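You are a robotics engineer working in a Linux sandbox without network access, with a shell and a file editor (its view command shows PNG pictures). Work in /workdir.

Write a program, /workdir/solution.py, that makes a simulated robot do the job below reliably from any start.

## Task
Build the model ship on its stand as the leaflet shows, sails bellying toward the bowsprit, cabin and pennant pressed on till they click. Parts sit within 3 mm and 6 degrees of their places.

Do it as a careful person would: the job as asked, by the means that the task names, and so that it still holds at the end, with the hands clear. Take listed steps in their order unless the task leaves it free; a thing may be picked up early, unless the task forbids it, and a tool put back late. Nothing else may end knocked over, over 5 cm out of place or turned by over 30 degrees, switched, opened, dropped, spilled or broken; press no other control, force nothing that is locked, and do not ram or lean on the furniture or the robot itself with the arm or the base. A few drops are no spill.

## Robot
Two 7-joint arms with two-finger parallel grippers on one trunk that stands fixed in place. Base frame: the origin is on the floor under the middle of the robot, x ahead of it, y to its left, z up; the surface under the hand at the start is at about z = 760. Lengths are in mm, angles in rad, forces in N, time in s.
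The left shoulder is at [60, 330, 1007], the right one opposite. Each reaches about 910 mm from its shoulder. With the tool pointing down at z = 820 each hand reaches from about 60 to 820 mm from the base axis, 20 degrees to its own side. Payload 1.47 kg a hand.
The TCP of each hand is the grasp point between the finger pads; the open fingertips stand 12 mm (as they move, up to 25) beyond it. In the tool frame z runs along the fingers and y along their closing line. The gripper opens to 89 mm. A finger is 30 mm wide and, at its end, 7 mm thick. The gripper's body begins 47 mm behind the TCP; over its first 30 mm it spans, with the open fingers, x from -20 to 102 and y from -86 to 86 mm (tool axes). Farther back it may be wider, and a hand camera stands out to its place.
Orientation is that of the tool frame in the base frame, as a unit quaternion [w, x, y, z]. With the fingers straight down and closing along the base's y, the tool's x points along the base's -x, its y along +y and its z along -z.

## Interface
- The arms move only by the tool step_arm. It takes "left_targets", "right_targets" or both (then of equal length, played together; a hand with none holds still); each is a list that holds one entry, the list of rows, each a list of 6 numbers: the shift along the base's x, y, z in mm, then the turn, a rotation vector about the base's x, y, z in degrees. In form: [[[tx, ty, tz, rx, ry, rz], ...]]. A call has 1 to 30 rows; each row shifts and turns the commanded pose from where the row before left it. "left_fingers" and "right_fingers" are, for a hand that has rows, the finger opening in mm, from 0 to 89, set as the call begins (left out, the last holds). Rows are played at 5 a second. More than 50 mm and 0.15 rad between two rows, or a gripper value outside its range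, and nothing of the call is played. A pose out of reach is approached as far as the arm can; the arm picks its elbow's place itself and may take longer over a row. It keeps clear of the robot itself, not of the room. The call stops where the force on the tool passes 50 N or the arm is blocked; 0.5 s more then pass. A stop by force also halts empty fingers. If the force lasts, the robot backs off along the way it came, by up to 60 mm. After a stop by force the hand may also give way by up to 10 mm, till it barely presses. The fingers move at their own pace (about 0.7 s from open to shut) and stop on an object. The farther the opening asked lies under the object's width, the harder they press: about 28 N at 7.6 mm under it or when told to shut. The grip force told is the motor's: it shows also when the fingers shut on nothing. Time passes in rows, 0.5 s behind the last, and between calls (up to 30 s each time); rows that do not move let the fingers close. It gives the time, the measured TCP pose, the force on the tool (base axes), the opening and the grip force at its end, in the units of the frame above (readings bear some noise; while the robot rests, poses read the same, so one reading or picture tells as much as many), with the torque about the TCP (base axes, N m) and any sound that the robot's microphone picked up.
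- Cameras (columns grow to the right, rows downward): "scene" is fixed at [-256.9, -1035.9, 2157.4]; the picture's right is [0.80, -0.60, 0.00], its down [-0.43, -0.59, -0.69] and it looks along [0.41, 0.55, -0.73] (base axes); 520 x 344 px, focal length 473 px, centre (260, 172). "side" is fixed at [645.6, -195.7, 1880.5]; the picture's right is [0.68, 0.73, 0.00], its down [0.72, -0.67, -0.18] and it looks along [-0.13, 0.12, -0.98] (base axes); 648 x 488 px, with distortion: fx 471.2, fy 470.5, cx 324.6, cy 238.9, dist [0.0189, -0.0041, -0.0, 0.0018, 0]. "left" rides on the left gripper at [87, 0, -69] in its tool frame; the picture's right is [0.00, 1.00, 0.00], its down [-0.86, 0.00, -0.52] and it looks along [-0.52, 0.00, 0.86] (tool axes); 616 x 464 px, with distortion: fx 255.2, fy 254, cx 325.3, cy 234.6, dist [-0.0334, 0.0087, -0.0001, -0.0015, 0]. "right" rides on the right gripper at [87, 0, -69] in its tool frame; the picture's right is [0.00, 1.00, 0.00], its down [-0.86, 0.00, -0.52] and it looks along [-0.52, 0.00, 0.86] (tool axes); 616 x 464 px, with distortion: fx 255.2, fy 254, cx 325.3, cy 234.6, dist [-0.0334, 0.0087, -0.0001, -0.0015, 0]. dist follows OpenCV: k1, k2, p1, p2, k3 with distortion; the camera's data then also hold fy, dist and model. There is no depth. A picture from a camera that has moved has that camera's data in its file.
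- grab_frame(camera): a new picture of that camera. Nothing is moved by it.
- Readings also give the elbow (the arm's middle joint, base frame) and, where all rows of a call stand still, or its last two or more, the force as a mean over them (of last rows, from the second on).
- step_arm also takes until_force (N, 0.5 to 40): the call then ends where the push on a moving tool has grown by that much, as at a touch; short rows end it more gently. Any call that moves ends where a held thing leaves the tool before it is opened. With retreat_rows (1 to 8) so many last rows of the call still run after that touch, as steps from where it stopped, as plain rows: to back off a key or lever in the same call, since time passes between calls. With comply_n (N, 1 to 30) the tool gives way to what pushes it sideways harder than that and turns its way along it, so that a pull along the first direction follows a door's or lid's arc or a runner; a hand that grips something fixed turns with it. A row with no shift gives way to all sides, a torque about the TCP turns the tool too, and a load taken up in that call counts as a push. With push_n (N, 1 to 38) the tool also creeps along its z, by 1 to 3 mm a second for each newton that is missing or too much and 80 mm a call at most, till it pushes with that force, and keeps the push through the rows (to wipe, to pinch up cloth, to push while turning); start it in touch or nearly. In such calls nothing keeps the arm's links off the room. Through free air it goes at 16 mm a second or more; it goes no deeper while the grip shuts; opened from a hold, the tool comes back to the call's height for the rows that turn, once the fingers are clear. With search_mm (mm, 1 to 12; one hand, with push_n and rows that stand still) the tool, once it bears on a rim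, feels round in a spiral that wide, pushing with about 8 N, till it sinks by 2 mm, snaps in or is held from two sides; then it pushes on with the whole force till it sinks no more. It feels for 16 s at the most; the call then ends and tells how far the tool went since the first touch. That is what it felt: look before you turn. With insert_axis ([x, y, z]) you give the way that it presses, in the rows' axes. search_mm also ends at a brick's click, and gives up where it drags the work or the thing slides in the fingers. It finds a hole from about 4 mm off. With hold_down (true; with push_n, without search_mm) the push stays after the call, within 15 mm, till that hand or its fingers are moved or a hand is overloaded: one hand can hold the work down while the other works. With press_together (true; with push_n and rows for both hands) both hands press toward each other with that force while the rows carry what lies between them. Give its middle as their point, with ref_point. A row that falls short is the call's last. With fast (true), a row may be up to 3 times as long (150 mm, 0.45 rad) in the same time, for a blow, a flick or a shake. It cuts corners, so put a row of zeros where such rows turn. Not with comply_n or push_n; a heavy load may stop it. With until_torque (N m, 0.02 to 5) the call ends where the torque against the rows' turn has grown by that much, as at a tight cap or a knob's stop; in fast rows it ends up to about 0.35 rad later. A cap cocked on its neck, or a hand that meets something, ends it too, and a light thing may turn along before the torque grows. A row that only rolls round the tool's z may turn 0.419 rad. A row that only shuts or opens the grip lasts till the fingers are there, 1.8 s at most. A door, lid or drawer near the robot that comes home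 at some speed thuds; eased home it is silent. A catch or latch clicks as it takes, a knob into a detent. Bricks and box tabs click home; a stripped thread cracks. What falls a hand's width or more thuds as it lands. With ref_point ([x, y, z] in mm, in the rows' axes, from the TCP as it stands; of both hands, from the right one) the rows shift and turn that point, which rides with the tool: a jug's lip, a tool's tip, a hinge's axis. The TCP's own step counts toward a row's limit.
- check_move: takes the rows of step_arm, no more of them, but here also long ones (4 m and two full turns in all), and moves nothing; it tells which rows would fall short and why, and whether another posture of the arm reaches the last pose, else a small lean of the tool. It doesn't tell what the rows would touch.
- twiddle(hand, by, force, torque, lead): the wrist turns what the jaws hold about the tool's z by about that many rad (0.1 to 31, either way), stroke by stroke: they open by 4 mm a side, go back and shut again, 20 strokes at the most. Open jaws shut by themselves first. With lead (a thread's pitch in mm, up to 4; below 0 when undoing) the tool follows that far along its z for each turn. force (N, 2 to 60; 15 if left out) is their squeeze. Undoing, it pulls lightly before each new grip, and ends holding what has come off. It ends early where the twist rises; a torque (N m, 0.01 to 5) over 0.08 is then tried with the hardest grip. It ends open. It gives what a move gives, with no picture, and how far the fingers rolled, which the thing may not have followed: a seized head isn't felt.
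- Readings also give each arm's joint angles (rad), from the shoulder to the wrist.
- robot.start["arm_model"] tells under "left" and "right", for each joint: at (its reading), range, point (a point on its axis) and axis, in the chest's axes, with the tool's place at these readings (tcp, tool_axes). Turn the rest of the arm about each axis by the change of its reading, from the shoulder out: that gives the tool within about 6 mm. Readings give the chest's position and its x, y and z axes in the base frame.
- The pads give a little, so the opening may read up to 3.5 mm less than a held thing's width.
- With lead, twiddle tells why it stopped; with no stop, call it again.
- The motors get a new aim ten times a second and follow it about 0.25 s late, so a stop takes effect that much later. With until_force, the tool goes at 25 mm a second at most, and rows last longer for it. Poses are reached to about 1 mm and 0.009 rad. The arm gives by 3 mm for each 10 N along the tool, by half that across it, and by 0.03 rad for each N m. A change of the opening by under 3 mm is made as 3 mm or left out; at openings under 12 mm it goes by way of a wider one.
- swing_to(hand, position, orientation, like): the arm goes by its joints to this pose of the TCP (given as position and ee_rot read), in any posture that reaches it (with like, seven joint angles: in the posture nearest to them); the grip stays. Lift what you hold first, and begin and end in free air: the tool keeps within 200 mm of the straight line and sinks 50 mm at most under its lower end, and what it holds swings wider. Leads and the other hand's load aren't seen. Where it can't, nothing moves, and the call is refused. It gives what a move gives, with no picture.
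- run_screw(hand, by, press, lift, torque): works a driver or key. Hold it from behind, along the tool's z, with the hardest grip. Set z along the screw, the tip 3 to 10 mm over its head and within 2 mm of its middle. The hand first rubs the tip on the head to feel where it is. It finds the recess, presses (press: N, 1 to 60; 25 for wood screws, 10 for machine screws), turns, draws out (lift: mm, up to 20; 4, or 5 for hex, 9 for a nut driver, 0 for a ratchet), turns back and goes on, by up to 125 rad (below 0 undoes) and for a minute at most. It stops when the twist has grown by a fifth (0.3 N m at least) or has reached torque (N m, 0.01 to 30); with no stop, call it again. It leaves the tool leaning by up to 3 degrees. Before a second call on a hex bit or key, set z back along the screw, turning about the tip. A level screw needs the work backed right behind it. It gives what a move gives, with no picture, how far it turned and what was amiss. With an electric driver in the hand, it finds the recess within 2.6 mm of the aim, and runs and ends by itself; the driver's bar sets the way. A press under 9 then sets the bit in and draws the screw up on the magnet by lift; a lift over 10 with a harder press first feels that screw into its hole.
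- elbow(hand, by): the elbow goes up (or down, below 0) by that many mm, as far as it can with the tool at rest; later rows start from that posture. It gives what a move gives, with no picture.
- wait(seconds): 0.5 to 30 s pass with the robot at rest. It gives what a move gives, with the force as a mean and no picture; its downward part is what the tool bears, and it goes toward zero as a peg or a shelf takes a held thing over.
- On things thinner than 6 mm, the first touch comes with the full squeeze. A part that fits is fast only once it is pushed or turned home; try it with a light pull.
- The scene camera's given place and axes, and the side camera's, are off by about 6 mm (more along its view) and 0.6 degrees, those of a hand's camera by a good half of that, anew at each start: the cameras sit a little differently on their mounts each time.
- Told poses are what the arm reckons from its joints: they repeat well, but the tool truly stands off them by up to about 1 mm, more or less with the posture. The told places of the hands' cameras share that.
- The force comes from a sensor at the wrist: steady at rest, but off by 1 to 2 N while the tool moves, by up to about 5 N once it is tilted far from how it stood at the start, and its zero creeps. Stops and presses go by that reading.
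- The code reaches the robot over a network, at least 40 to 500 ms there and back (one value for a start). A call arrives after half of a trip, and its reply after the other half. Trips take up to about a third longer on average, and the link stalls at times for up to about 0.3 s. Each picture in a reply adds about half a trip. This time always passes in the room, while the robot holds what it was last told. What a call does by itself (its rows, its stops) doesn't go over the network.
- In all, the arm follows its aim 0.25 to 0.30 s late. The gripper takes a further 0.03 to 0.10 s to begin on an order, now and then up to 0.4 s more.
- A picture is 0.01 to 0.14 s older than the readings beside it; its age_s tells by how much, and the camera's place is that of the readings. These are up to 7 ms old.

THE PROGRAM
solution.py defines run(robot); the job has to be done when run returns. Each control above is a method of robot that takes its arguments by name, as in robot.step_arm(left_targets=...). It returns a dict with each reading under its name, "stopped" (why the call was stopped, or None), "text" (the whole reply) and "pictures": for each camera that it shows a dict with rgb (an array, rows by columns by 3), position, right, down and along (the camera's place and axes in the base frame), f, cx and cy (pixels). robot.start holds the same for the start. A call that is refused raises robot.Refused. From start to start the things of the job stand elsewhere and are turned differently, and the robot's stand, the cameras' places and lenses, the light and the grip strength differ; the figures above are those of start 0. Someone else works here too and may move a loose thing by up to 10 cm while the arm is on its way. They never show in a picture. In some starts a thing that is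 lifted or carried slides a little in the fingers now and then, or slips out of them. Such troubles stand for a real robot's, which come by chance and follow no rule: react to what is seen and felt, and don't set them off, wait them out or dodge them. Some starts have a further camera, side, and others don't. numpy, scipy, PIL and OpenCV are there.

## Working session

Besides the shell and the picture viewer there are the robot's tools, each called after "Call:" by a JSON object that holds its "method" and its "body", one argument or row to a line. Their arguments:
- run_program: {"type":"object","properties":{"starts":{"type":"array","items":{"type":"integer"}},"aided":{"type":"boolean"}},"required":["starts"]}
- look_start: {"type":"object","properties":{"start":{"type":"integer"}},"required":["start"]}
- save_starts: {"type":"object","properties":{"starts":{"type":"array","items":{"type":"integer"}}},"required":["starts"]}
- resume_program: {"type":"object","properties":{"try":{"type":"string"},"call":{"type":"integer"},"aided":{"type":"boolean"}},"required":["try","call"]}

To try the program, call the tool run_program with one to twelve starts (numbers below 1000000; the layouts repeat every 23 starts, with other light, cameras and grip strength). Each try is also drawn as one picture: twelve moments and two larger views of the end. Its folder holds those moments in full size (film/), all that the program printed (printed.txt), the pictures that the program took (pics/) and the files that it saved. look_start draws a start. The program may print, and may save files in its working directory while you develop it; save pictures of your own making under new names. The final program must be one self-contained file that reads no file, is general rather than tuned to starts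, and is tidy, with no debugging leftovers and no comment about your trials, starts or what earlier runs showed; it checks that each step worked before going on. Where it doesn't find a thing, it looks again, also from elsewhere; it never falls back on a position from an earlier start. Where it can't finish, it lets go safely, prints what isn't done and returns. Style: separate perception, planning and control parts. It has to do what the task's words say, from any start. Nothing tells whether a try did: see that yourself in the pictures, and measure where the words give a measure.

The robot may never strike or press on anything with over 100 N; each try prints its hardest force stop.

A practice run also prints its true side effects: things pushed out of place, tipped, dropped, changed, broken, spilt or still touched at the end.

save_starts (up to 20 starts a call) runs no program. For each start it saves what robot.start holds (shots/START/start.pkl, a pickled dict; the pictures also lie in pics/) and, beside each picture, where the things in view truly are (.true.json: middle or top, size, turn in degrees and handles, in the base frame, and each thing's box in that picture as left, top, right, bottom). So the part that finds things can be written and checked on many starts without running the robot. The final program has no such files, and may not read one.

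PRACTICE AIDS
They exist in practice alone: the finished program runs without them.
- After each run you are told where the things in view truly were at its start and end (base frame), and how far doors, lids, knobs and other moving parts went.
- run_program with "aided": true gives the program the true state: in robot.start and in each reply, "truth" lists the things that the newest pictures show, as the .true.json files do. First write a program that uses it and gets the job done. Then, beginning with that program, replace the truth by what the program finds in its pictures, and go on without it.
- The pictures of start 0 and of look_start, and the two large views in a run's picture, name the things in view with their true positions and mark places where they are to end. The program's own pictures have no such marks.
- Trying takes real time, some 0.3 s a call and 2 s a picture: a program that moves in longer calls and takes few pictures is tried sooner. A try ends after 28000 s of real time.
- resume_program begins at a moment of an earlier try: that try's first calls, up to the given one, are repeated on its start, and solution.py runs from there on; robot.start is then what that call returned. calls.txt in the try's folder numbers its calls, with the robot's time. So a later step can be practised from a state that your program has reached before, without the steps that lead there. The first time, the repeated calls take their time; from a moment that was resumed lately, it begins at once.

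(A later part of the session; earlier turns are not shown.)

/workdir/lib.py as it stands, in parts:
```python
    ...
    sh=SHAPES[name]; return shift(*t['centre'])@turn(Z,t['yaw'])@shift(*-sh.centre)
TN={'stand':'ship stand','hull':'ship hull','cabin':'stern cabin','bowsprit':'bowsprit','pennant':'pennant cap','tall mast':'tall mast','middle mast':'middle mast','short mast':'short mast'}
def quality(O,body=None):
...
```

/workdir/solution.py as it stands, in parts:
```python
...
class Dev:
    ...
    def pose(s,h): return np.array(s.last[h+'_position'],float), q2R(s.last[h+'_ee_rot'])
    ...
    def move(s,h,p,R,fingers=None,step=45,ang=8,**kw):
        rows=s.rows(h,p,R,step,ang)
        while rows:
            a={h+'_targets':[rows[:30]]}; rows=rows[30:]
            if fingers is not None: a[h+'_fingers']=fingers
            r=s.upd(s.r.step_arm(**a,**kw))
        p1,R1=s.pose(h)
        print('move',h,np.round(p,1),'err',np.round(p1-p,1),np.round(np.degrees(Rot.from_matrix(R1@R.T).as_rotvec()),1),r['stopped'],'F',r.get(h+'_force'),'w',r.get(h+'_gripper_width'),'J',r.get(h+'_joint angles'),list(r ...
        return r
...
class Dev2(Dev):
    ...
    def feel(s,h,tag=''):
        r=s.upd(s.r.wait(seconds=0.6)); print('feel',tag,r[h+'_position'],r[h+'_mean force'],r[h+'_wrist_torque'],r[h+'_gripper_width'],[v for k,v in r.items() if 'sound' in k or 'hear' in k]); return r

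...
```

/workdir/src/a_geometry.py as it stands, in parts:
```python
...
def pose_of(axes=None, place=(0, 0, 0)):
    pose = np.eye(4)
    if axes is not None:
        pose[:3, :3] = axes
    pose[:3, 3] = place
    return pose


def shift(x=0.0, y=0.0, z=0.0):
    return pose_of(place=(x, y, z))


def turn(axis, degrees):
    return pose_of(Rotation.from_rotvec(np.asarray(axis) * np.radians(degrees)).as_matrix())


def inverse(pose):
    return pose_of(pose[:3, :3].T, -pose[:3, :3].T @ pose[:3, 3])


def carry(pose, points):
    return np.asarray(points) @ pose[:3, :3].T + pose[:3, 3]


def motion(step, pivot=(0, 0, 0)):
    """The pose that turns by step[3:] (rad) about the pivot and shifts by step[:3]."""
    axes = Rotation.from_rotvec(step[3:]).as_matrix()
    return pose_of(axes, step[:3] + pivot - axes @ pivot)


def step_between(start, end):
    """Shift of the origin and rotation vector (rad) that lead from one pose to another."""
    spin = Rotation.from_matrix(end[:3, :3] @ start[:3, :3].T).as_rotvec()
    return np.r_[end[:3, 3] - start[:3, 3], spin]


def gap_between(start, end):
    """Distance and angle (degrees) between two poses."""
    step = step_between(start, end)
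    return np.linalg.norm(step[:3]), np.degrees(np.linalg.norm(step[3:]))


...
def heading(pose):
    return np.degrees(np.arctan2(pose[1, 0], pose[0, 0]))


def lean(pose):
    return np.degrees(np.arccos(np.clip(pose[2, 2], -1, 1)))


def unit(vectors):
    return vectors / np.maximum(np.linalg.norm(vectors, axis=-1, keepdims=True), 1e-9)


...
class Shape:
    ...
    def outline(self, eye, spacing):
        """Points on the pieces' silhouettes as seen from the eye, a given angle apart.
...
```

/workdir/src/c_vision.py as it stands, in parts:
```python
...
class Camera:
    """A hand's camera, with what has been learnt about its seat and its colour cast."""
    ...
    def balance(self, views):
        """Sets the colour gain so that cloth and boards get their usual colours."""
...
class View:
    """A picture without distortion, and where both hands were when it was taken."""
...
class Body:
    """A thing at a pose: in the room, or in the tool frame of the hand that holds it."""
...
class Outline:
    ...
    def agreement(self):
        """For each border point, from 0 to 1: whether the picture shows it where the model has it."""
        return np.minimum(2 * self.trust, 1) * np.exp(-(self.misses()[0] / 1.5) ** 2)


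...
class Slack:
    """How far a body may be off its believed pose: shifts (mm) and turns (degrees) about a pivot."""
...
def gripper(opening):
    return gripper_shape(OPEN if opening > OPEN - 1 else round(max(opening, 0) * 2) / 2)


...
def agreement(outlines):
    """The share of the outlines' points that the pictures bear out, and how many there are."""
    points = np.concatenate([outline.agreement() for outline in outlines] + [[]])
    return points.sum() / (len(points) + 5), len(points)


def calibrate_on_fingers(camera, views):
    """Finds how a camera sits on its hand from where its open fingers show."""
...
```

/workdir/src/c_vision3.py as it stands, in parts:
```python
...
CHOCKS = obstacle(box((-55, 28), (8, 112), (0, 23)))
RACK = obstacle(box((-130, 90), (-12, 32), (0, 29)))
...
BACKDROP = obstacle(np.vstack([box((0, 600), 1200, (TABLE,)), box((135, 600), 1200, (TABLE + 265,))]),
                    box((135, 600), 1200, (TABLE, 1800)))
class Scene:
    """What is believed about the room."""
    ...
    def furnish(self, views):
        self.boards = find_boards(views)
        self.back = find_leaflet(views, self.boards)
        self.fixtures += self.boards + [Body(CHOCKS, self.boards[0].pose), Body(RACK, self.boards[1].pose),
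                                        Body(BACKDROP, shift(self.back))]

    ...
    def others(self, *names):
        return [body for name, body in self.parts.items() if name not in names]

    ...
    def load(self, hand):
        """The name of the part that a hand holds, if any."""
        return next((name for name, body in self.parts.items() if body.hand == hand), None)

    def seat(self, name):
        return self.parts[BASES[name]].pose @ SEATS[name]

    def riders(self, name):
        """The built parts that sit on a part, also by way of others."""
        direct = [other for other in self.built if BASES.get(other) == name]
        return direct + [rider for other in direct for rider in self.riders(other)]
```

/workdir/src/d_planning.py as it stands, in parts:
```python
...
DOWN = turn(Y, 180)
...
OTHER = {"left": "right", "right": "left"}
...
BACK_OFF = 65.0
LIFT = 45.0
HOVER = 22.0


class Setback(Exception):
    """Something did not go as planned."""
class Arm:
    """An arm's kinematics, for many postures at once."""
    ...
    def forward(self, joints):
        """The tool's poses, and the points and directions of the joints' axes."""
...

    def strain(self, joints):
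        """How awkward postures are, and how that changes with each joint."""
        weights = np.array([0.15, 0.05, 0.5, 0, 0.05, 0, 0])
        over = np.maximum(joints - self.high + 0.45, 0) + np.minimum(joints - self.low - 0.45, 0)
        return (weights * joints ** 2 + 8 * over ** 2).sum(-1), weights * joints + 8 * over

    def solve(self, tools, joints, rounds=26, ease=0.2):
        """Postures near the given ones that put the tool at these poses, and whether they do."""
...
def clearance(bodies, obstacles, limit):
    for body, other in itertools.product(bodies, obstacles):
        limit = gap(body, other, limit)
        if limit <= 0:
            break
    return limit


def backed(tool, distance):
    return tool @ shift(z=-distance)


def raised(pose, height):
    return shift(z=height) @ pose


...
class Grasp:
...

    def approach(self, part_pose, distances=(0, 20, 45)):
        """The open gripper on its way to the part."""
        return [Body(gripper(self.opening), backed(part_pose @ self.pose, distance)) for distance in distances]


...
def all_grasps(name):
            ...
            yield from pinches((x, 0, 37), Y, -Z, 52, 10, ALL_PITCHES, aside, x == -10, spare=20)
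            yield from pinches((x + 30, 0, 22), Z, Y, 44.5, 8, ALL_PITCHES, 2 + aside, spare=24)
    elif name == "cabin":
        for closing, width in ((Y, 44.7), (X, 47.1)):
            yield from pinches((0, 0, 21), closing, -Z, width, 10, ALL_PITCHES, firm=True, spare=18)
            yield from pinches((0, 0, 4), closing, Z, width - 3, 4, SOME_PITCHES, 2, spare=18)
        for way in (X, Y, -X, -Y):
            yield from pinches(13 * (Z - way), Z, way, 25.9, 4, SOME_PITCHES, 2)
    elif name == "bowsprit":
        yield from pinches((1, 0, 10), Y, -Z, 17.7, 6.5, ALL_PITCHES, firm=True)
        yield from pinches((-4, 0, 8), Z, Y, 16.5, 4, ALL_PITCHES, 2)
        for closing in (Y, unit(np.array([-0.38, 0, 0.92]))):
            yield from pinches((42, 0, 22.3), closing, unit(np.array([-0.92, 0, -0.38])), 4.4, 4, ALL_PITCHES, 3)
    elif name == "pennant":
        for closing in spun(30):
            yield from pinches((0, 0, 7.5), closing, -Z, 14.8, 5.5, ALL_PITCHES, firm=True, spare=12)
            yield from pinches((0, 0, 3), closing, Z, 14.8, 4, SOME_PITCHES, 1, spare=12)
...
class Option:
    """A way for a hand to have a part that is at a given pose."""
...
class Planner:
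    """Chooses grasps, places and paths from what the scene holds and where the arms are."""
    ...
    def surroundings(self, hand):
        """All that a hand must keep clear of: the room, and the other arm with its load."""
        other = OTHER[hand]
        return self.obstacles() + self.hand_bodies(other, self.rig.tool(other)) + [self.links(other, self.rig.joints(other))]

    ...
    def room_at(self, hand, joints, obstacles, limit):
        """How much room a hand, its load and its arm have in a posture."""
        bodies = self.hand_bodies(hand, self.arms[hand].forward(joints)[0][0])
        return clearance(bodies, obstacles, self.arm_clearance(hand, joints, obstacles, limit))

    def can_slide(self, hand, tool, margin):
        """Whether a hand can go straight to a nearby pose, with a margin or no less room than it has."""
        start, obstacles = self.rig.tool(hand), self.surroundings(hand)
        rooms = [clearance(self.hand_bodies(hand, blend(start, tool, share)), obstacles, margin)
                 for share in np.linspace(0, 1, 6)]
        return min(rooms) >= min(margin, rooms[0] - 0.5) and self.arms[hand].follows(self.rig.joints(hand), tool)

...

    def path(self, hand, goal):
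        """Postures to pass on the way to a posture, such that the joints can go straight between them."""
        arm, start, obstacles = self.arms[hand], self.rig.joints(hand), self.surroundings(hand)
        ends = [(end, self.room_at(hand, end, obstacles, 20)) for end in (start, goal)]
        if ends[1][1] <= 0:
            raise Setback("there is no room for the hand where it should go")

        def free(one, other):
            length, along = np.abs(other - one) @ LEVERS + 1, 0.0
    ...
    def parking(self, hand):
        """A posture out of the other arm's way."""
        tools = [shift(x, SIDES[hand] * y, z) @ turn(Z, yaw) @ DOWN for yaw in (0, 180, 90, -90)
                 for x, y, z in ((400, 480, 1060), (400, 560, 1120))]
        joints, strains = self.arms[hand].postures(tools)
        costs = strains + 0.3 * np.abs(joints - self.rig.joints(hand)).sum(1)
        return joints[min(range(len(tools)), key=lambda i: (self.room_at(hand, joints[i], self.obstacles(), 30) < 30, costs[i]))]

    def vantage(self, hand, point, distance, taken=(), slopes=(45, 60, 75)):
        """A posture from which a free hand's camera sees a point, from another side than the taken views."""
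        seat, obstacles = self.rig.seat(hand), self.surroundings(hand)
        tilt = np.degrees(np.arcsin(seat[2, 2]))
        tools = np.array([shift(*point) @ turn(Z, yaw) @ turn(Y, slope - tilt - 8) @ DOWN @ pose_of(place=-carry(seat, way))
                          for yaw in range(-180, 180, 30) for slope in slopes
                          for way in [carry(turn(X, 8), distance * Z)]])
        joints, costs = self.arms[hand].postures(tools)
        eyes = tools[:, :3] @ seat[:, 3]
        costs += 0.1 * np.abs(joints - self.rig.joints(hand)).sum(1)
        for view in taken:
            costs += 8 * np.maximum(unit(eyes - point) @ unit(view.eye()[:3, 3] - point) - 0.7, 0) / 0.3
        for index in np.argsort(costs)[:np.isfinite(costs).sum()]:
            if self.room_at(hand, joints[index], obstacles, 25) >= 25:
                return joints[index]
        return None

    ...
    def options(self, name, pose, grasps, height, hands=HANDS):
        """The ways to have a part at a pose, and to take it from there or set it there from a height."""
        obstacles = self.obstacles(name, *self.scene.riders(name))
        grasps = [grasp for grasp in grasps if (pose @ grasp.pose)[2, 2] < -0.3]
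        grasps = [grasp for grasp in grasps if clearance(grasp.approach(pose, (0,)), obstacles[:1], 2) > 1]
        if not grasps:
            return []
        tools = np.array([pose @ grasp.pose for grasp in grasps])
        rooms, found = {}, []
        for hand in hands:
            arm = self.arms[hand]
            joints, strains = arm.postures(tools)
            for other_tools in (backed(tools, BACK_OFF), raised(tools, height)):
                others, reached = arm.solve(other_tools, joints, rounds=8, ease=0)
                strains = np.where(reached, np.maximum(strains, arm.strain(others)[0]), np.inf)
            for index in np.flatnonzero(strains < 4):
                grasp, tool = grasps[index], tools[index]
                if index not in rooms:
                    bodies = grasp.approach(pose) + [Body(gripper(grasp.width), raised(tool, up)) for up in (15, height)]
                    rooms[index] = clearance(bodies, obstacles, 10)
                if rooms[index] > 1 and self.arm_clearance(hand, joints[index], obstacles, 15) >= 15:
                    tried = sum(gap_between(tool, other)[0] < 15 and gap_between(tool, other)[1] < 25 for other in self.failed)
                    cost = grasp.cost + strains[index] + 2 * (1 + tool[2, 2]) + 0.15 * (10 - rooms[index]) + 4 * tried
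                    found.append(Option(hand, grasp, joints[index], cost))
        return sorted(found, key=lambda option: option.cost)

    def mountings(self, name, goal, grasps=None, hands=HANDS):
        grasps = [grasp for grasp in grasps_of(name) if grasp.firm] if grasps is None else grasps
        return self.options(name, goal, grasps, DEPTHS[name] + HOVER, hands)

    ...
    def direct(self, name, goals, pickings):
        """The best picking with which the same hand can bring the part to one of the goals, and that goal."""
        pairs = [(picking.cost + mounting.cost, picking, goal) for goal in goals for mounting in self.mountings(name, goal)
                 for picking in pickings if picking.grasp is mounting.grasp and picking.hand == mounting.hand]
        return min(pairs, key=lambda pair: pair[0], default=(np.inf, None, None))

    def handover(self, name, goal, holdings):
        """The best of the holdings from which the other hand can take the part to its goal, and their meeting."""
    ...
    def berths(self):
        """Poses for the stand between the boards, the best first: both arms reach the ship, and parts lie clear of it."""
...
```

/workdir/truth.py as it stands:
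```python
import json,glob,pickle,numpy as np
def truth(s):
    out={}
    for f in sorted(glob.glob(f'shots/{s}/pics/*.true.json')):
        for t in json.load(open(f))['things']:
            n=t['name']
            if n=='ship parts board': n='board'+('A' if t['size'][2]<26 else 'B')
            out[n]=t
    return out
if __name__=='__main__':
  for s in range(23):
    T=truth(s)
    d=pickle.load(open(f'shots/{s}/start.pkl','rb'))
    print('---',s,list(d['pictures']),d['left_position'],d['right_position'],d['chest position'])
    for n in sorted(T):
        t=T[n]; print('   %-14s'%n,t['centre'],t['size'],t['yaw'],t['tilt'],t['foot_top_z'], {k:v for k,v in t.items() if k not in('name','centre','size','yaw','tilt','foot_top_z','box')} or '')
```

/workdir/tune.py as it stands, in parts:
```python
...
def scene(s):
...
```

```bash
cd /workdir; cat > src/e_control.py <<'E'


# ======================================================================================
# Control
# ======================================================================================

STILL = [0.0] * 6


class Rig:
    """The robot's controls, and its latest readings."""

    def __init__(self, robot):
        self.robot, self.readings = robot, dict(robot.start)
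        self.cameras = {hand: Camera(hand) for hand in HANDS}
        self.seats = {hand: self.view_of(hand, robot.start["pictures"][hand]).seat for hand in HANDS}

    def call(self, control, **arguments):
        try:
            reply = getattr(self.robot, control)(**arguments)
        except self.robot.Refused as refusal:
            raise Setback(f"{control} was refused: {refusal}") from None
        self.readings.update(reply)
        return reply

    def tool(self, hand):
        axes = Rotation.from_quat(np.roll(self.readings[f"{hand}_ee_rot"], -1)).as_matrix()
        return pose_of(axes, self.readings[f"{hand}_position"])

    def joints(self, hand):
        return np.array(self.readings[f"{hand}_joint angles"])

    def opening(self, hand):
        return self.readings[f"{hand}_gripper_width"]

    def view_of(self, hand, picture):
        return View(self.cameras[hand], picture, {h: self.tool(h) for h in HANDS}, {h: self.opening(h) for h in HANDS})

    def view(self, hand):
        return self.view_of(hand, self.call("grab_frame", camera=hand)["pictures"][hand])

    def step(self, hand, rows, **options):
        return self.call("step_arm", **{f"{hand}_targets": [np.asarray(rows, float).tolist()]}, **options)

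    def fingers(self, hand, opening):
        self.step(hand, [STILL], **{f"{hand}_fingers": float(opening)})

    def swing(self, hand, tool, joints):
        orientation = np.roll(Rotation.from_matrix(tool[:3, :3]).as_quat(), 1)
        reply = self.call("swing_to", hand=hand, position=tool[:3, 3].tolist(), orientation=orientation.tolist(),
                          like=joints.tolist())
        if reply["stopped"]:
            raise Setback(reply["stopped"])

    def line(self, hand, tool, pace, **options):
        """Goes straight to a pose at so many mm a row; tells why it was stopped, if it was."""
        step = step_between(self.tool(hand), tool)
        count = int(max(np.linalg.norm(step[:3]) / pace, np.linalg.norm(step[3:]) / min(0.1, pace / 100))) + 1
        row = np.r_[step[:3], np.degrees(step[3:])] / count
        for done in range(0, count, 30):
            stopped = self.step(hand, [row] * min(30, count - done), **options)["stopped"]
            if stopped:
                return stopped
        return None

    def slide(self, hand, tool, pace=20.0):
        """Goes straight to a pose through free air."""
        stopped = self.line(hand, tool, pace)
        if stopped or gap_between(self.tool(hand), tool)[0] > 6:
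            raise Setback(stopped or "the arm fell short")

    def touch(self, hand, tool, force, pace=1.5):
        """Goes slowly toward a pose till it meets something; tells how far it stayed short."""
        self.line(hand, tool, pace, until_force=float(force))
        return gap_between(self.tool(hand), tool)[0]

    def force(self, hand):
        return np.array(self.call("wait", seconds=0.5)[f"{hand}_mean force"])
E
cat > src/f_job.py <<'E'


# ======================================================================================
# The job
# ======================================================================================

TABLE_REGION = ((300, -780), (900, 680))
SURVEY = {"left": ((470, 110, 1020), (610, 110, 1000), (610, 340, 1000), (470, 340, 1020)),
          "right": ((470, -130, 1020), (610, -130, 1000), (610, -420, 1000), (470, -420, 1020))}
SEARCH_ORDER = ("stand", "hull", "tall mast", "middle mast", "short mast", "cabin", "bowsprit", "pennant")
LEVEL = Slack((4, 4, 1.5), (0.3, 0.3, 4))
LOOSE = Slack(5, 8)
IN_HAND = Slack((3, 0.8, 3), (3, 6, 3), np.array([0, 0, 18.0]))
# The agreement of a part's outline above which it is surely found, and that below which it is not.
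SURE = {"stand": 0.6, "hull": 0.55, "cabin": 0.5, "bowsprit": 0.5, "pennant": 0.45, **dict.fromkeys(MAST_HOLES, 0.58)}
DOUBTFUL = 0.15


class Builder:
    """Carries out the leaflet's steps, checking each."""

    def __init__(self, robot):
        self.rig, self.scene = Rig(robot), Scene()
        self.planner = Planner(robot.start, self.scene, self.rig)
        self.grasps = {}

    # ---- moving about

    def go(self, hand, joints):
        """Takes an arm to a posture along a free path, in short swings."""
        for via in self.planner.path(hand, joints):
            start = self.rig.joints(hand)
            hops = int(np.abs((via - start) / ([0.9] * 6 + [2.0])).max()) + 1
            for posture in np.linspace(start, via, hops + 1)[1:]:
                self.rig.swing(hand, self.planner.arms[hand].forward(posture)[0][0], posture)
        self.check_load(hand)

    def park(self, hand):
        joints = self.planner.parking(hand)
        if np.abs(joints - self.rig.joints(hand)).max() > 0.2:
            self.go(hand, joints)

    def go_near(self, hand, joints, tool):
        """Takes a hand to a pose, in a posture like the given one, with the other hand out of the way."""
        self.go(hand, self.planner.arms[hand].solve(tool, joints, rounds=10, ease=0)[0][0])

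    def open_wide(self, hand):
        tool = self.rig.tool(hand)
        if self.rig.opening(hand) < OPEN - 2 and clearance([Body(gripper(OPEN), tool)], self.planner.surroundings(hand), 5) >= 5:
            self.rig.fingers(hand, OPEN)

    def check_load(self, hand):
        name = self.scene.load(hand)
        if name and self.rig.opening(hand) < max(self.grasps[name].width - 5, 0.5 * self.grasps[name].width):
            raise Setback(f"the {name} is no longer in the hand")

    # ---- looking

    def survey(self):
        """Looks over the table with both hands, learns how their cameras sit, and finds the things."""
        views = []
        self.rig.slide("right", shift(420, -380, 1040) @ DOWN, 45)
        for hand in HANDS:
            for place in SURVEY[hand]:
                self.rig.slide(hand, shift(*place) @ DOWN, 45)
                views.append(self.rig.view(hand))
            self.rig.cameras[hand].balance(views[-4:])
            calibrate_on_fingers(self.rig.cameras[hand], views[-4:])
        self.scene.furnish(views)
        for name in SEARCH_ORDER:
            body, share = identify(views, name, HABITS[name], TABLE_REGION, self.scene.others())
            if share > SURE[name] - DOUBTFUL:
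                self.scene.parts[name] = body
        slacks = {body: LEVEL if name in ("stand", "hull") else LOOSE for name, body in self.scene.parts.items()}
        fit(views, slacks, spans=(3, 2, 2), calibrate=True)

    def glances(self, hand, aside=40):
        """Views from beside where a hand is, as far as there is room, and one from there."""
        here, views = self.rig.tool(hand), []
        for tool in (here @ shift(y=aside), here @ shift(y=-aside)):
            if self.planner.can_slide(hand, tool, 10):
                self.rig.slide(hand, tool)
                views.append(self.rig.view(hand))
        self.rig.slide(hand, here)
        return views + [self.rig.view(hand)]

    def measure(self, views, slacks, spans=(9, 6, 4, 3, 2)):
        """Fits the named parts anew; gives for each the fitted body and how well the views bear it out."""
        bodies = {name: replace(self.scene.parts[name]) for name in slacks}
        outlines = fit(views, {bodies[name]: slack for name, slack in slacks.items()}, self.scene.others(*slacks), spans)
        return {name: (body, agreement([outline for outline in outlines if outline.body is body])[0])
                for name, body in bodies.items()}

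    def locate(self, name, views):
        """Brings a resting part's pose up to date; if it is not where it was, searches the views for it."""
        body, share = self.measure(views, {name: LOOSE})[name]
        if share < SURE[name]:
            middle = carry(body.pose, body.shape.centre)[:2]
            rival = identify(views, name, HABITS[name], (middle - 140, middle + 140), self.scene.others(name))
            body, share = max((body, share), rival, key=lambda found: found[1])
        if share < SURE[name] - DOUBTFUL:
            raise Setback(f"the {name} is not where it was")
        self.scene.parts[name] = body

    # ---- taking and giving

    def take(self, name, option):
        """Takes a part, from the table or from the other hand, after a close look."""
        hand, grasp, part = option.hand, option.grasp, self.scene.parts[name]
        giver = part.hand

        def aim():
            body = self.scene.parts[name]
            return (self.rig.tool(giver) @ body.pose if giver else body.pose) @ grasp.pose

        planned = aim()
        self.go_near(hand, option.joints, backed(planned, BACK_OFF))
        self.open_wide(hand)
        views = self.glances(hand)
        if giver:
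            self.scene.parts[name] = self.measure(views, {name: IN_HAND})[name][0]
        else:
            self.locate(name, views)
        distance, angle = gap_between(planned, aim())
        if distance > 10 or angle > 15:
            return False
        self.rig.fingers(hand, grasp.opening)
        self.rig.slide(hand, backed(aim(), BACK_OFF))
        self.rig.slide(hand, backed(aim(), 28))
        short = self.rig.touch(hand, aim(), 4, 2.0)
        if short < 3:
            self.rig.fingers(hand, 0)
        if short >= 3 or abs(self.rig.opening(hand) - grasp.width) > 3.5:
            self.planner.failed.append(aim())
            self.let_go(hand, grasp)
            raise Setback(f"the fingers did not get hold of the {name}")
        self.scene.parts[name] = Body(part.shape, inverse(self.rig.tool(hand)) @ aim() @ inverse(grasp.pose), hand)
        if giver:
            self.let_go(giver, self.grasps[name])
        else:
            self.rig.slide(hand, raised(self.rig.tool(hand), LIFT), 8)
        self.grasps[name] = replace(grasp, width=self.rig.opening(hand))
        self.scene.parts[name] = self.measure([self.rig.view(hand)], {name: IN_HAND})[name][0]
        return True

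    def let_go(self, hand, grasp):
        self.rig.fingers(hand, grasp.opening)
        self.rig.slide(hand, backed(self.rig.tool(hand), BACK_OFF), 10)

    def release(self, name):
        """Leaves a held part where it is."""
        part = self.scene.parts[name]
        self.scene.parts[name] = Body(part.shape, self.rig.tool(part.hand) @ part.pose)
        self.let_go(part.hand, self.grasps[name])
        return part.hand

    def holding(self, name):
        part = self.scene.parts[name]
        return Option(part.hand, replace(self.grasps[name], pose=inverse(part.pose)), self.rig.joints(part.hand), 0.0)

    def bring(self, name, goal):
        """Gets a part into a hand that can put it at its goal; gives how."""
        goals = [goal, goal @ turn(Z, 180)] if name == "cabin" else [goal]
        for _ in range(6):
            part = self.scene.parts[name]
            if part.hand:
                held = self.holding(name)
                ways = [(option, end) for end in goals for option in self.planner.mountings(name, end, [held.grasp], [held.hand])]
                if ways and held.grasp.firm:
                    option, end = min(ways, key=lambda way: way[0].cost)
                    part.pose = part.pose @ inverse(end) @ goal
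                    return option
                meeting = self.planner.handover(name, goal, [held])[2]
                if not meeting:
                    raise Setback("no handover")
                self.park(OTHER[held.hand])
                self.go(held.hand, meeting.joints)
                if self.take(name, meeting.taking):
                    self.park(held.hand)
            else:
                pickings = self.planner.pickings(name)
                plan = self.planner.direct(name, goals, pickings)
                if plan[0] > 5:
                    plan = min(plan, self.planner.handover(name, goal, pickings), key=lambda one: one[0])
                if not plan[1]:
                    raise Setback("no way to pick")
                self.park(OTHER[plan[1].hand])
                self.take(name, plan[1])
        raise Setback(f"the {name} could not be brought")

    def set_down(self, name, option, pose):
        hand = option.hand
        tool = pose @ inverse(self.scene.parts[name].pose)
        self.go_near(hand, option.joints, raised(tool, HOVER + 10))
        self.rig.slide(hand, raised(tool, 10))
        self.rig.touch(hand, raised(tool, -8), 6 if name == "stand" else 2.5, 1.0)
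        self.release(name)
        self.open_wide(hand)
        self.locate(name, self.glances(hand))

    def align(self, name, views, spans):
        base = BASES[name]
        found = self.measure(views, {name: IN_HAND, base: LEVEL if base != "tall mast" else Slack(2, 1)}, spans)
        self.scene.parts[name] = found[name][0]
        self.scene.move(base, found[base][0].pose)

    def put_on(self, name, option):
        hand, depth = option.hand, DEPTHS[name]

        def tool_at(height):
            return raised(self.scene.seat(name), height) @ inverse(self.scene.parts[name].pose)

        self.go_near(hand, option.joints, tool_at(depth + HOVER + 10))
        views = self.glances(hand, 55 if name == "hull" else 35)
        self.align(name, views, (9, 6, 4, 3, 2))
        self.rig.slide(hand, tool_at(depth + 8))
        self.align(name, views[:-1] + [self.rig.view(hand)], (4, 3, 2, 2))
        self.rig.slide(hand, tool_at(depth + 4))
        short = self.rig.touch(hand, tool_at(-3), 5, 0.8) - 3
        self.rig.force(hand)
        print(name, "short", short)
        self.rig.view(hand)
        if name in CLICKING:
            self.rig.step(hand, [(0, 0, -0.8, 0, 0, 0)] * 25, until_force=25.0)
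            self.rig.force(hand)
            self.rig.view(hand)
        elif short > 1.5:
            self.rig.step(hand, [STILL] * 5, push_n=8.0, search_mm=3.0, insert_axis=[0, 0, -1])
            self.rig.force(hand)
            self.rig.view(hand)
        self.rig.touch(hand, raised(self.rig.tool(hand), 1), 40)
        self.release(name)
        self.scene.built.append(name)
        self.open_wide(hand)
        found = self.measure(self.glances(hand), {name: Slack(3, 3), BASES[name]: LEVEL})
        self.scene.parts[name] = found[name][0]
        self.scene.move(BASES[name], found[BASES[name]][0].pose, name)
        print(name, "sits", (step_between(self.scene.seat(name), self.scene.parts[name].pose) * [1, 1, 1, 57, 57, 57]).round(1))

    def build(self):
        self.survey()
        self.scene.berth = self.planner.berths()[0]
        self.set_down("stand", self.bring("stand", self.scene.berth), self.scene.berth)
        self.scene.built.append("stand")
        for name in ORDER[1:]:
            self.put_on(name, self.bring(name, self.scene.seat(name)))
        for hand in HANDS:
            self.park(hand)


def run(robot):
    Builder(robot).build()
E
python3 - <<'E'
p='/workdir/src/c_vision3.py'; s=open(p).read()
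s+='''
    def move(self, name, pose, *but):
        """Gives a built part a new pose; those that it carries go along, and the stand with the hull."""
        change = pose @ inverse(self.parts[name].pose)
        for other in {name, *self.riders(name), *(["stand"] if name == "hull" else [])} - set(but):
            self.parts[other].pose = change @ self.parts[other].pose
'''
open(p,'w').write(s)
p='/workdir/src/d_planning.py'; s=open(p).read()
s=s.replace("self.rig.seat(hand)","self.rig.seats[hand]")
open(p,'w').write(s)
E
cat > dev_tail.py <<'E'


# ---------------------------------------------------------------- development only
import time as _time, pickle as _pickle, traceback as _tb, builtins as _b
np.set_printoptions(precision=1, suppress=True, linewidth=200)
_LOG=[]; _FITS=[]; _VIEWS=[]; _N=[0]; _T=[0.0]; _DEPTH=[0]; _TRUTH={}; _STATES={}
def _log(*a): _LOG.append('%3d %5.0f '%(_N[0],_T[0])+'  '*_DEPTH[0]+' '.join(str(x) for x in a))
def print(*a): _log('PRINT',*a); _b.print(*a)
_call=Rig.call
def _c(self,control,**k):
    _N[0]+=1
    try: r=_call(self,control,**k)
    except Setback as e: _log('REFUSED',e); raise
    _T[0]=r.get('time',_T[0])
    for t in r.get('truth') or []: _TRUTH[t['name']]=t
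    if control!='grab_frame':
        h=k.get('hand') or ('left' if 'left_targets' in k else 'right' if 'right_targets' in k else None)
        extra={a:b for a,b in k.items() if 'targets' not in a and a not in('hand','position','orientation','like')}
        odd={a:b for a,b in r.items() if not a.startswith(('left_','right_','chest')) and a not in('time','text','stopped','pictures','truth')}
        hs=[h] if h else HANDS
        _log('.',control[:5],*[x for h in hs for x in(h[0].upper(),np.array(r[h+'_position']),'F',np.array(r.get(h+'_mean force',r[h+'_force'])),'w',r[h+'_gripper_width'])],extra or '',odd or '',(r['stopped'] or '')[:60],
             'q off %.2f'%abs(self.joints(h)-k['like']).max() if control=='swing_to' and abs(self.joints(h)-k['like']).max()>0.1 else '', r['text'][-400:] if 'search_mm' in k or 'push_n' in k else '')
    return r
Rig.call=_c
_vo=Rig.view_of
def _v(self,hand,p):
    v=_vo(self,hand,p); v.index=len(_VIEWS); q={k:x for k,x in p.items() if k!='rgb'}; q['png']=cv2.imencode('.png',p['rgb'][:,:,::-1])[1]
    _VIEWS.append(dict(pic=q,hand=hand,tools=v.tools,openings=v.openings,call=_N[0])); return v
Rig.view_of=_v
def _dump(parts): return {n:(b.pose.copy(),b.hand) for n,b in parts.items()}
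_me=Builder.measure
def _m(self,views,slacks,*a,**k):
    before=_dump(self.scene.parts); r=_me(self,views,slacks,*a,**k)
    _FITS.append(dict(views=[v.index for v in views],before=before,after={n:(b.pose.copy(),b.hand) for n,(b,q) in r.items()},strays=[v.stray for v in views],cams={h:(c.error,c.gain,c.certainty) for h,c in self.rig.cameras.items()},call=_N[0]))
    _log('FIT',len(_FITS)-1,'v',[v.index for v in views],*['%s q%.2f %s'%(n,q,step_between(before[n][0],b.pose)*[1,1,1,57,57,57]) for n,(b,q) in r.items()]); return r
Builder.measure=_m
_id=identify
def identify(views,name,*a,**k):
    b,q=_id(views,name,*a,**k); _log('IDENT',name,'v',[v.index for v in views],'q%.2f'%q,b and (carry(b.pose,b.shape.centre),round(heading(b.pose)),round(lean(b.pose)))); return b,q
def _show(x):
    if isinstance(x,Option): return '<%s w%.0f at%s z%s y%s c%.1f>'%(x.hand,x.grasp.width,x.grasp.pose[:3,3].round(),x.grasp.pose[:3,2],x.grasp.pose[:3,1],x.cost)
    if isinstance(x,np.ndarray) and x.shape==(4,4): return '%s h%.0f'%(x[:3,3].round(),heading(x))
    return x if isinstance(x,(str,int,float)) else ''
def _trace(cls,name):
    f=getattr(cls,name)
    def g(self,*a,**k):
        _log(name.upper(),*[_show(x) for x in a]); _DEPTH[0]+=1; t=_time.process_time()
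        if cls is Builder: _STATES[_N[0]]=dict(step=name,parts=_dump(self.scene.parts),built=list(self.scene.built),boards=[b.pose for b in self.scene.boards],back=self.scene.back,berth=self.scene.berth,
             grasps={n:vars(x).copy() for n,x in self.grasps.items()},cams={h:(c.error,c.gain,c.certainty) for h,c in self.rig.cameras.items()},readings={k:x for k,x in self.rig.readings.items() if k not in('pictures','truth','text')},failed=list(self.planner.failed))
        try: return f(self,*a,**k)
        finally:
            _DEPTH[0]-=1
            if cls is Planner: _LOG[-1]+=' (%.1fs)'%(_time.process_time()-t)
    setattr(cls,name,g)
for _n in 'survey take bring set_down put_on park release find recover press inspect lay_aside do_step'.split():
    if hasattr(Builder,_n): _trace(Builder,_n)
for _n in 'pickings direct handover'.split(): _trace(Planner,_n)
_run=run
def run(robot):
    try: _run(robot)
    except BaseException: _log(_tb.format_exc()); _b.print(_tb.format_exc()[-600:])
    finally:
        _log('cpu %.0f'%_time.process_time())
        open('log.txt','w').write('\n'.join(_LOG)+'\n'); _pickle.dump(dict(fits=_FITS,views=_VIEWS,truth=_TRUTH,states=_STATES),open('dev.pkl','wb'))
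E
cat > build.sh <<'E'
#!/bin/bash
cd /workdir; cat src/*.py > solution.py; for f in "$@"; do cat $f >> solution.py; done; python3 -m py_compile solution.py && wc -l solution.py
E
chmod +x build.sh
cat > mock.py <<'E'
"offline test of planning: kinematic robot, perfect perception"
from lib import *
import sys, traceback
from truth import truth
from multiprocessing import Pool
class MockRobot:
    class Refused(Exception): pass
    def __init__(s,n):
        s.start=pickle.load(open(f'shots/{n}/start.pkl','rb')); s.arms={h:Arm(s.start,h) for h in HANDS}
        s.q={h:np.array(s.start[h+'_joint angles']) for h in HANDS}; s.w={h:89. for h in HANDS}; s.calls=0; s.width=0
    def reply(s):
        r=dict(stopped=None,text='',time=0); s.calls+=1
        for h in HANDS:
            T=s.arms[h].forward(s.q[h])[0][0]
            r.update({h+'_position':T[:3,3],h+'_ee_rot':np.roll(Rotation.from_matrix(T[:3,:3]).as_quat(),1),h+'_joint angles':s.q[h],h+'_gripper_width':s.w[h],h+'_mean force':[0,0,0],h+'_force':[0,0,0]})
        return r
    def swing_to(s,hand,position,orientation,like): s.q[hand]=np.array(like); return s.reply()
    def wait(s,seconds): return s.reply()
    def step_arm(s,**k):
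        for h in HANDS:
            if h+'_fingers' in k: s.w[h]=k[h+'_fingers'] or s.width
            if h+'_targets' in k:
                T=s.arms[h].forward(s.q[h])[0][0]
                for row in k[h+'_targets'][0]:
                    T=motion(np.r_[row[:3],np.radians(row[3:])],T[:3,3])@T; s.q[h]=s.arms[h].solve(T,s.q[h],rounds=4,ease=0)[0][0]
        return s.reply()
def layout(n):
    return pickle.load(open(f'v/scene{n}.pkl','rb'))
class MockBuilder(Builder):
    def survey(s):
        L=layout(s.n); sc=s.scene; sc.boards=[Body(SHAPES['board'],P) for P in L['boards']]; sc.back=L['back']
        sc.fixtures+=sc.boards+[Body(CHOCKS,sc.boards[0].pose),Body(RACK,sc.boards[1].pose),Body(BACKDROP,shift(sc.back))]
        sc.parts.update({k:Body(SHAPES[k],P) for k,P in L['parts'].items()})
        for h in HANDS: s.rig.slide(h,shift(*SURVEY[h][-1])@DOWN,45)
    def measure(s,views,slacks,spans=None): return {n:(replace(s.scene.parts[n]),0.9) for n in slacks}
    def take(s,name,o):
        s.rig.robot.width=o.grasp.width; T=s.planner.arms[o.hand].forward(o.joints)[0][0]
        s.note+=' %s:%s%.1f'%(name[:2] if not s.scene.parts[name].hand else '>',o.hand[0].upper(),o.cost)+('@%d,%d,%d'%tuple(T[:3,3]) if s.scene.parts[name].hand else ''); return super().take(name,o)
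    def put_on(s,name,o):
        hand=o.hand; tool=s.scene.seat(name)@inverse(s.scene.parts[name].pose); s.note+='/%.1f'%o.cost
        s.go_near(hand,o.joints,raised(tool,DEPTHS[name]+HOVER+10)); s.note+='g%d'%len(s.glances(hand,35)); s.rig.slide(hand,tool); s.release(name); s.scene.built.append(name); s.open_wide(hand)
Rig.view=lambda s,h:None
def one(n):
    r=MockRobot(n); b=MockBuilder(r); b.n=n; b.note=''; t=time.time()
    try: b.build()
    except Exception as e: b.note+=' FAIL '+(repr(e) if isinstance(e,Setback) else '')+traceback.format_exc()[-(420 if not isinstance(e,Setback) else 0) or -300:]
    return '%d berth %s%s calls %d %.0fs'%(n,None if b.scene.berth is None else b.scene.berth[:2,3].round(),b.note,r.calls,time.time()-t)
if __name__=='__main__':
    for o in Pool(2).imap(one,[int(a) for a in sys.argv[1:]] or range(23)): print(o,flush=True)
E
cat > mkscene.py <<'E'
"approximate scenes of all layouts from the truth, for the mock"
from lib import *
from truth import truth
for n in (1,2,4,7,16):
    L=pickle.load(open(f'v/label{n}.pkl','rb'))['poses']; T=truth(n)
    for k in list(MAST_HOLES)+['pennant','cabin']:
        P=L[k]; t=T[TN[k]]; print(n,k,t['yaw'],t['tilt'],'| x head %.0f z head %.0f y head %.0f lean %.0f'%(heading(P),np.degrees(np.arctan2(P[1,2],P[0,2])),np.degrees(np.arctan2(P[1,1],P[0,1])),lean(P)),carry(P,SHAPES[k].centre)-t['centre'],P[2,:3])
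E
export OMP_NUM_THREADS=1 OPENBLAS_NUM_THREADS=1; python3 mkscene.py
```

```text
1 tall mast -86.0 90 | x head -86 z head -176 y head -86 lean 90 [-0.69 -0.37 -0.14] [-0.96  0.26 -0.  ]
1 middle mast -15.0 90 | x head -15 z head -105 y head -15 lean 90 [-0.88 -0.43  0.12] [-0.81  0.58  0.  ]
1 short mast -53.0 85 | x head -53 z head -136 y head -42 lean 85 [-0.21 -0.45 -0.4 ] [-0.82  0.57  0.09]
1 pennant -119.0 0 | x head -119 z head -1 y head -29 lean 0 [-0.32 -0.73 -0.32] [ 0. -0.  1.]
1 cabin 103.0 0 | x head 103 z head 20 y head -167 lean 0 [ 0.04  0.21 -0.1 ] [-0.  0.  1.]
2 tall mast 35.0 87 | x head 35 z head -51 y head 42 lean 87 [-0.32 -0.92  0.63] [-0.8   0.6   0.06]
2 middle mast -121.0 94 | x head -121 z head 95 y head -176 lean 94 [ 0.03 -0.14  0.12] [-1.    0.05 -0.07]
2 short mast -79.0 93 | x head -80 z head -173 y head -85 lean 93 [ 0.23 -0.8  -0.36] [-0.8   0.6  -0.04]
2 pennant 124.0 0 | x head 124 z head -131 y head -146 lean 0 [-1.32  0.51 -0.34] [ 0. -0.  1.]
2 cabin 91.0 0 | x head 91 z head 57 y head -179 lean 0 [ 0.24  0.38 -0.06] [-0.  0.  1.]
4 tall mast 35.0 93 | x head 34 z head -79 y head 11 lean 93 [-0.21 -0.05  1.  ] [-0.99  0.13 -0.06]
4 middle mast 85.0 95 | x head 85 z head -12 y head 74 lean 95 [-0.05 -0.28 -0.21] [-0.82  0.56 -0.08]
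4 short mast -139.0 93 | x head -139 z head 119 y head -152 lean 93 [-0.33 -0.53 -1.16] [-0.97  0.24 -0.05]
4 pennant 171.0 90 | x head 171 z head 81 y head 168 lean 91 [-2.61  0.3   0.32] [-0.2   0.98 -0.01]
4 cabin 172.0 0 | x head 172 z head 162 y head -98 lean 0 [-0.58  1.18 -0.1 ] [-0.  0.  1.]
7 tall mast 58.0 78 | x head 58 z head -10 y head 87 lean 78 [-0.32 -0.18 -0.04] [-0.86  0.46  0.22]
7 middle mast 23.0 92 | x head 23 z head -76 y head 14 lean 92 [ 0.04 -0.32  1.16] [-0.98  0.21 -0.03]
7 short mast 143.0 85 | x head 143 z head 71 y head 163 lean 85 [-0.53 -0.61 -0.75] [-0.96  0.27  0.09]
7 pennant 76.0 0 | x head 76 z head -176 y head 166 lean 0 [ 0.29  0.87 -0.34] [ 0. -0.  1.]
7 cabin 160.0 14 | x head 160 z head 91 y head -112 lean 14 [-0.09  0.31  0.19] [-0.09  0.23  0.97]
16 tall mast 122.0 96 | x head 122 z head 23 y head 109 lean 96 [-0.11 -0.32  1.05] [-0.81  0.57 -0.11]
16 middle mast 172.0 90 | x head 172 z head 82 y head 172 lean 90 [-0.27 -0.35  0.11] [-0.81  0.58  0.  ]
16 short mast 121.0 85 | x head 121 z head 49 y head 141 lean 85 [-0.48  0.66 -1.22] [-0.96  0.27  0.09]
16 pennant -88.0 90 | x head -86 z head -178 y head 92 lean 90 [-0.19  0.11  0.78] [0.97 0.23 0.01]
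16 cabin -123.0 14 | x head -123 z head 91 y head -31 lean 14 [-0.27  0.07 -0.19] [0.2  0.13 0.97]
```

```bash
cd /workdir; cat > mkscene.py <<'E'
"approximate scenes of all layouts from the truth, for the mock"
from lib import *
from truth import truth
import os
for n in range(23):
    T=truth(n); parts={}
    lab=pickle.load(open(f'v/label{n}.pkl','rb'))['poses'] if os.path.exists(f'v/label{n}.pkl') else {}
    for k in ORDER:
        t=T[TN[k]]; A=turn(Y,t['tilt'])@turn(Z,(33 if t['tilt']<87 and 'short' not in k or n%2 else 15) if 'mast' in k else 80 if t['tilt']>45 else 0)
        P=shift(*t['centre'])@turn(Z,t['yaw']-heading(A))@A@shift(*-SHAPES[k].centre)
        parts[k]=lab[k] if k in lab and (n,k)!=(13,'tall mast') else P
    h=T['ship hull']; A=T.get('boardA',dict(centre=[h['centre'][0]-60,h['centre'][1]-5],yaw=h['yaw'])); B=T.get('boardB',dict(centre=[A['centre'][0],A['centre'][1]-610],yaw=-90))
    pickle.dump(dict(parts=parts,boards=[shift(*b['centre'][:2],TABLE)@turn(Z,b['yaw']) for b in(A,B)],back=np.ceil(A['centre'][0]/10-1)*10+175.),open(f'v/scene{n}.pkl','wb'))
E
export OMP_NUM_THREADS=1 OPENBLAS_NUM_THREADS=1; python3 mkscene.py; timeout 550 python3 mock.py 0 1 2 3
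```

```text
0 berth [582. -58.] FAIL Setback('no way to pick')r/src/f_job.py", line 243, in build
    self.set_down("stand", self.bring("stand", self.scene.berth), self.scene.berth)
                           ~~~~~~~~~~^^^^^^^^^^^^^^^^^^^^^^^^^^^
  File "/workdir/src/f_job.py", line 186, in bring
    raise Setback("no way to pick")
lib.Setback: no way to pick
 calls 2 1s
1 berth [558. -68.] st:R0.5 hu:L0.0/0.1g3 ca:L0.0/0.0g3 bo:R1.7/0.8g3 ta:L2.5/0.7g3 sh:R3.4/1.4 FAIL Setback('there is no free path')^^^^^^^^^^^^^^^^^^^^^^^^
  File "/workdir/src/f_job.py", line 31, in go
    for via in self.planner.path(hand, joints):
               ~~~~~~~~~~~~~~~~~^^^^^^^^^^^^^^
  File "/workdir/src/d_planning.py", line 298, in path
    raise Setback("there is no free path")
lib.Setback: there is no free path
 calls 120 33s
2 berth [577. -99.] st:R0.5 hu:L0.0/0.1g3 ca:L0.2/0.2g3 bo:R0.9/0.8g3 ta:R0.8 >:L0.2@520,261,896/0.2g3 sh:L2.7 FAIL Setback('there is no room for the hand where it should go')", line 31, in go
    for via in self.planner.path(hand, joints):
               ~~~~~~~~~~~~~~~~~^^^^^^^^^^^^^^
  File "/workdir/src/d_planning.py", line 272, in path
    raise Setback("there is no room for the hand where it should go")
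lib.Setback: there is no room for the hand where it should go
 calls 119 17s
3 berth [499.  59.] st:L0.5 hu:L0.1/0.0g3 ca:L1.4/0.2g3 bo:R0.9/0.8g3 ta:L0.2 >:R0.1@442,-347,977/0.1g3 sh:L0.7 >:R0.3@490,-320,933/0.3g3 mi:R1.0 >:L0.1@456,-213,920/0.1g2 pe:L1.7/0.5g3 calls 224 55s
```

```bash
cd /workdir; python3 - <<'E'
p='src/d_planning.py'; s=open(p).read()
s=s.replace('''    def path(self, hand, goal):''','''    def way_out(self, hand, joints):
        """A posture in free air from which the tool can go straight to where it is in this posture."""
        arm, obstacles = self.arms[hand], self.surroundings(hand)
        tool, room = arm.forward(joints)[0][0], self.room_at(hand, joints, obstacles, FREE_AIR)
        if room >= FREE_AIR:
            return joints
        ways = [Z, -tool[:3, 2]] + [unit(carry(turn(Z, angle), X) + rise * Z) for rise in (1, 0.1) for angle in range(0, 360, 30)]
        best = (room, joints)
        for way in ways:
            posture, least = joints, room
            for distance in range(10, 140, 10):
                (posture,), (reached,) = arm.solve(shift(*way * distance) @ tool, posture, rounds=3, ease=0)
                ahead = self.room_at(hand, posture, obstacles, FREE_AIR)
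                least = min(least, ahead)
                if not reached or least < min(room - 1, 10):
                    break
                merit = ahead + (least - room) - distance / 50 + 10 * (ahead >= FREE_AIR)
                best = max(best, (merit, posture), key=lambda pair: pair[0])
                if ahead >= FREE_AIR:
                    break
        return best[1]

    def path(self, hand, goal):''')
s=s.replace("HOVER = 22.0\n","HOVER = 28.0\nFREE_AIR = 24.0\n")
s=s.replace("distances=(0, 20, 45))","distances=(0, 20, 40, BACK_OFF))")
s=s.replace("for up in (15, height)]","for up in (height / 3, height * 2 / 3, height)]")
open(p,'w').write(s)
p='src/f_job.py'; s=open(p).read()
s=s.replace('''        for via in self.planner.path(hand, joints):
            start = self.rig.joints(hand)
            hops = int(np.abs((via - start) / ([0.9] * 6 + [2.0])).max()) + 1
            for posture in np.linspace(start, via, hops + 1)[1:]:
                self.rig.swing(hand, self.planner.arms[hand].forward(posture)[0][0], posture)
''','''        arm = self.planner.arms[hand]
        entry = self.planner.way_out(hand, joints)
        self.rig.slide(hand, arm.tool_at(self.planner.way_out(hand, self.rig.joints(hand))), 15)
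        for via in self.planner.path(hand, entry):
            start = self.rig.joints(hand)
            hops = int(np.abs((via - start) / ([0.9] * 6 + [2.0])).max()) + 1
            for posture in np.linspace(start, via, hops + 1)[1:]:
                self.rig.swing(hand, arm.tool_at(posture), posture)
        self.rig.slide(hand, arm.tool_at(joints), 15)
''')
s=s.replace("DEPTH+HOVER + 10","").replace("depth + HOVER + 10","depth + HOVER").replace("HOVER + 10","HOVER")
s=s.replace('''        self.go_near(hand, option.joints, backed(planned, BACK_OFF))''','''        self.rig.fingers(hand, grasp.opening)
        self.go_near(hand, option.joints, backed(planned, BACK_OFF))''')
open(p,'w').write(s)
p='src/d_planning.py'; s=open(p).read()
s=s.replace('''    def strain(self, joints):''','''    def tool_at(self, joints):
        return self.forward(joints)[0][0]

    def strain(self, joints):''').replace("self.arms[hand].forward(joints)[0][0]","self.arms[hand].tool_at(joints)").replace("tool, room = arm.forward(joints)[0][0],","tool, room = arm.tool_at(joints),")
open(p,'w').write(s)
p='src/e_control.py'; s=open(p).read()
s=s.replace('''        """Goes straight to a pose through free air."""
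''','''        """Goes straight to a pose through free air."""
        if np.less(gap_between(self.tool(hand), tool), (near, near / 3)).all():
            return
''').replace("def slide(self, hand, tool, pace=20.0):","def slide(self, hand, tool, pace=20.0, near=0.1):")
open(p,'w').write(s)
p='src/f_job.py'; s=open(p).read()
s=s.replace("self.rig.joints(hand))), 15)","self.rig.joints(hand))), 15, near=3)").replace("arm.tool_at(joints), 15)","arm.tool_at(joints), 15, near=3)")
open(p,'w').write(s)
s=open('mkscene.py').read().replace("np.ceil(A['centre'][0]/10-1)*10+175.","max(max(A['centre'][0],B['centre'][0])+170,carry(parts['stand'],SHAPES['stand'].corners)[:,0].max()+20)")
open('mkscene.py','w').write(s)
s=open('mock.py').read().replace("+HOVER+10","+HOVER").replace("traceback.format_exc()[-(420 if not isinstance(e,Setback) else 0) or -300:]","(traceback.format_exc()[-420:] if not isinstance(e,Setback) else str([f.name for f in traceback.extract_tb(e.__traceback__)][2:]))")
open('mock.py','w').write(s)
E
export OMP_NUM_THREADS=1 OPENBLAS_NUM_THREADS=1; python3 mkscene.py; timeout 570 python3 mock.py 0 1 2 3 4 5 6 7; ./build.sh dev_tail.py
```

```text
0 berth [582. -58.] st:R0.5 hu:L0.2/0.1g3 ca:L0.3/0.2g3 bo:R0.9/0.8g3 ta:R0.1 >:L0.2@563,336,892/0.2g3 sh:R0.8 >:L0.2@500,216,924/0.2g1 mi:R0.1 >:L0.4@534,294,876/0.4g2 FAIL Setback('no way to pick')['bring'] calls 209 72s
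1 berth [558. -68.] st:R0.5 hu:L0.0/0.1g3 ca:L0.0/0.0g3 bo:R1.7/0.8g3 ta:L2.5/0.7g3 sh:R3.4/1.4g2 mi:R0.2 >:L0.4@716,1,898/0.4g2 FAIL Setback('no way to pick')['bring'] calls 175 34s
2 berth [577. -99.] st:R0.5 hu:L0.0/0.1g3 ca:L0.2/0.2g3 bo:R0.9/0.8g3 ta:R0.8 >:L0.2@603,256,884/0.2g3 sh:L2.7/0.7g2 mi:L2.0 >:R0.0@489,-362,976/0.0g2 pe:R1.2/0.5g3 calls 216 45s
3 berth [499.  59.] st:L0.5 hu:L0.1/0.0g3 ca:L1.4/0.2g3 bo:R0.9/0.8g3 ta:L0.2 >:R0.1@442,-347,977/0.1g3 sh:L0.7 >:R0.3@490,-320,933/0.3g3 mi:R1.0 >:L0.1@456,-213,920/0.1g2 pe:L1.7/0.5g3 calls 238 69s
4 berth [598. -18.] st:R0.5 hu:L0.4/0.2g3 ca:L1.0/0.2g3 bo:L1.1/1.5g2 ta:R1.7 >:L0.2@721,136,879/0.2g3 sh:L0.4 FAIL Setback('there is no free path')['bring', 'go', 'path'] calls 145 33s
5 berth [582. -68.] st:R0.5 hu:L1.3/0.1g3 ca:L0.0/0.1g3 bo:L1.5/1.6g3 ta:R0.4 >:L0.2@622,253,876/0.2g3 sh:R0.0 >:L0.2@634,226,873/0.2g1 mi:R0.1 >:L0.5@634,245,876/0.5g2 FAIL Setback('no way to pick')['bring'] calls 207 33s
6 berth [ 567. -100.] st:R0.5 hu:L0.0/0.1g3 ca:L0.2/0.2g3 bo:R4.4 >:L1.6@609,220,853/1.6g3 ta:R0.5 >:L0.2@623,281,883/0.2g3 sh:R1.6 FAIL Setback('there is no free path')['bring', 'go', 'path'] calls 162 47s
7 berth [568. -92.] st:R0.5 hu:L0.0/0.1g3 ca:L0.2/0.2g3 bo:R0.9/0.8g3 ta:L1.2 >:R0.0@481,-466,923/0.0g3 sh:R0.9 >:L0.2@585,247,888/0.2g3 mi:R0.1 >:L0.5@579,263,892/0.5g2 pe:R1.3/0.5g3 calls 237 50s
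1847 solution.py
```

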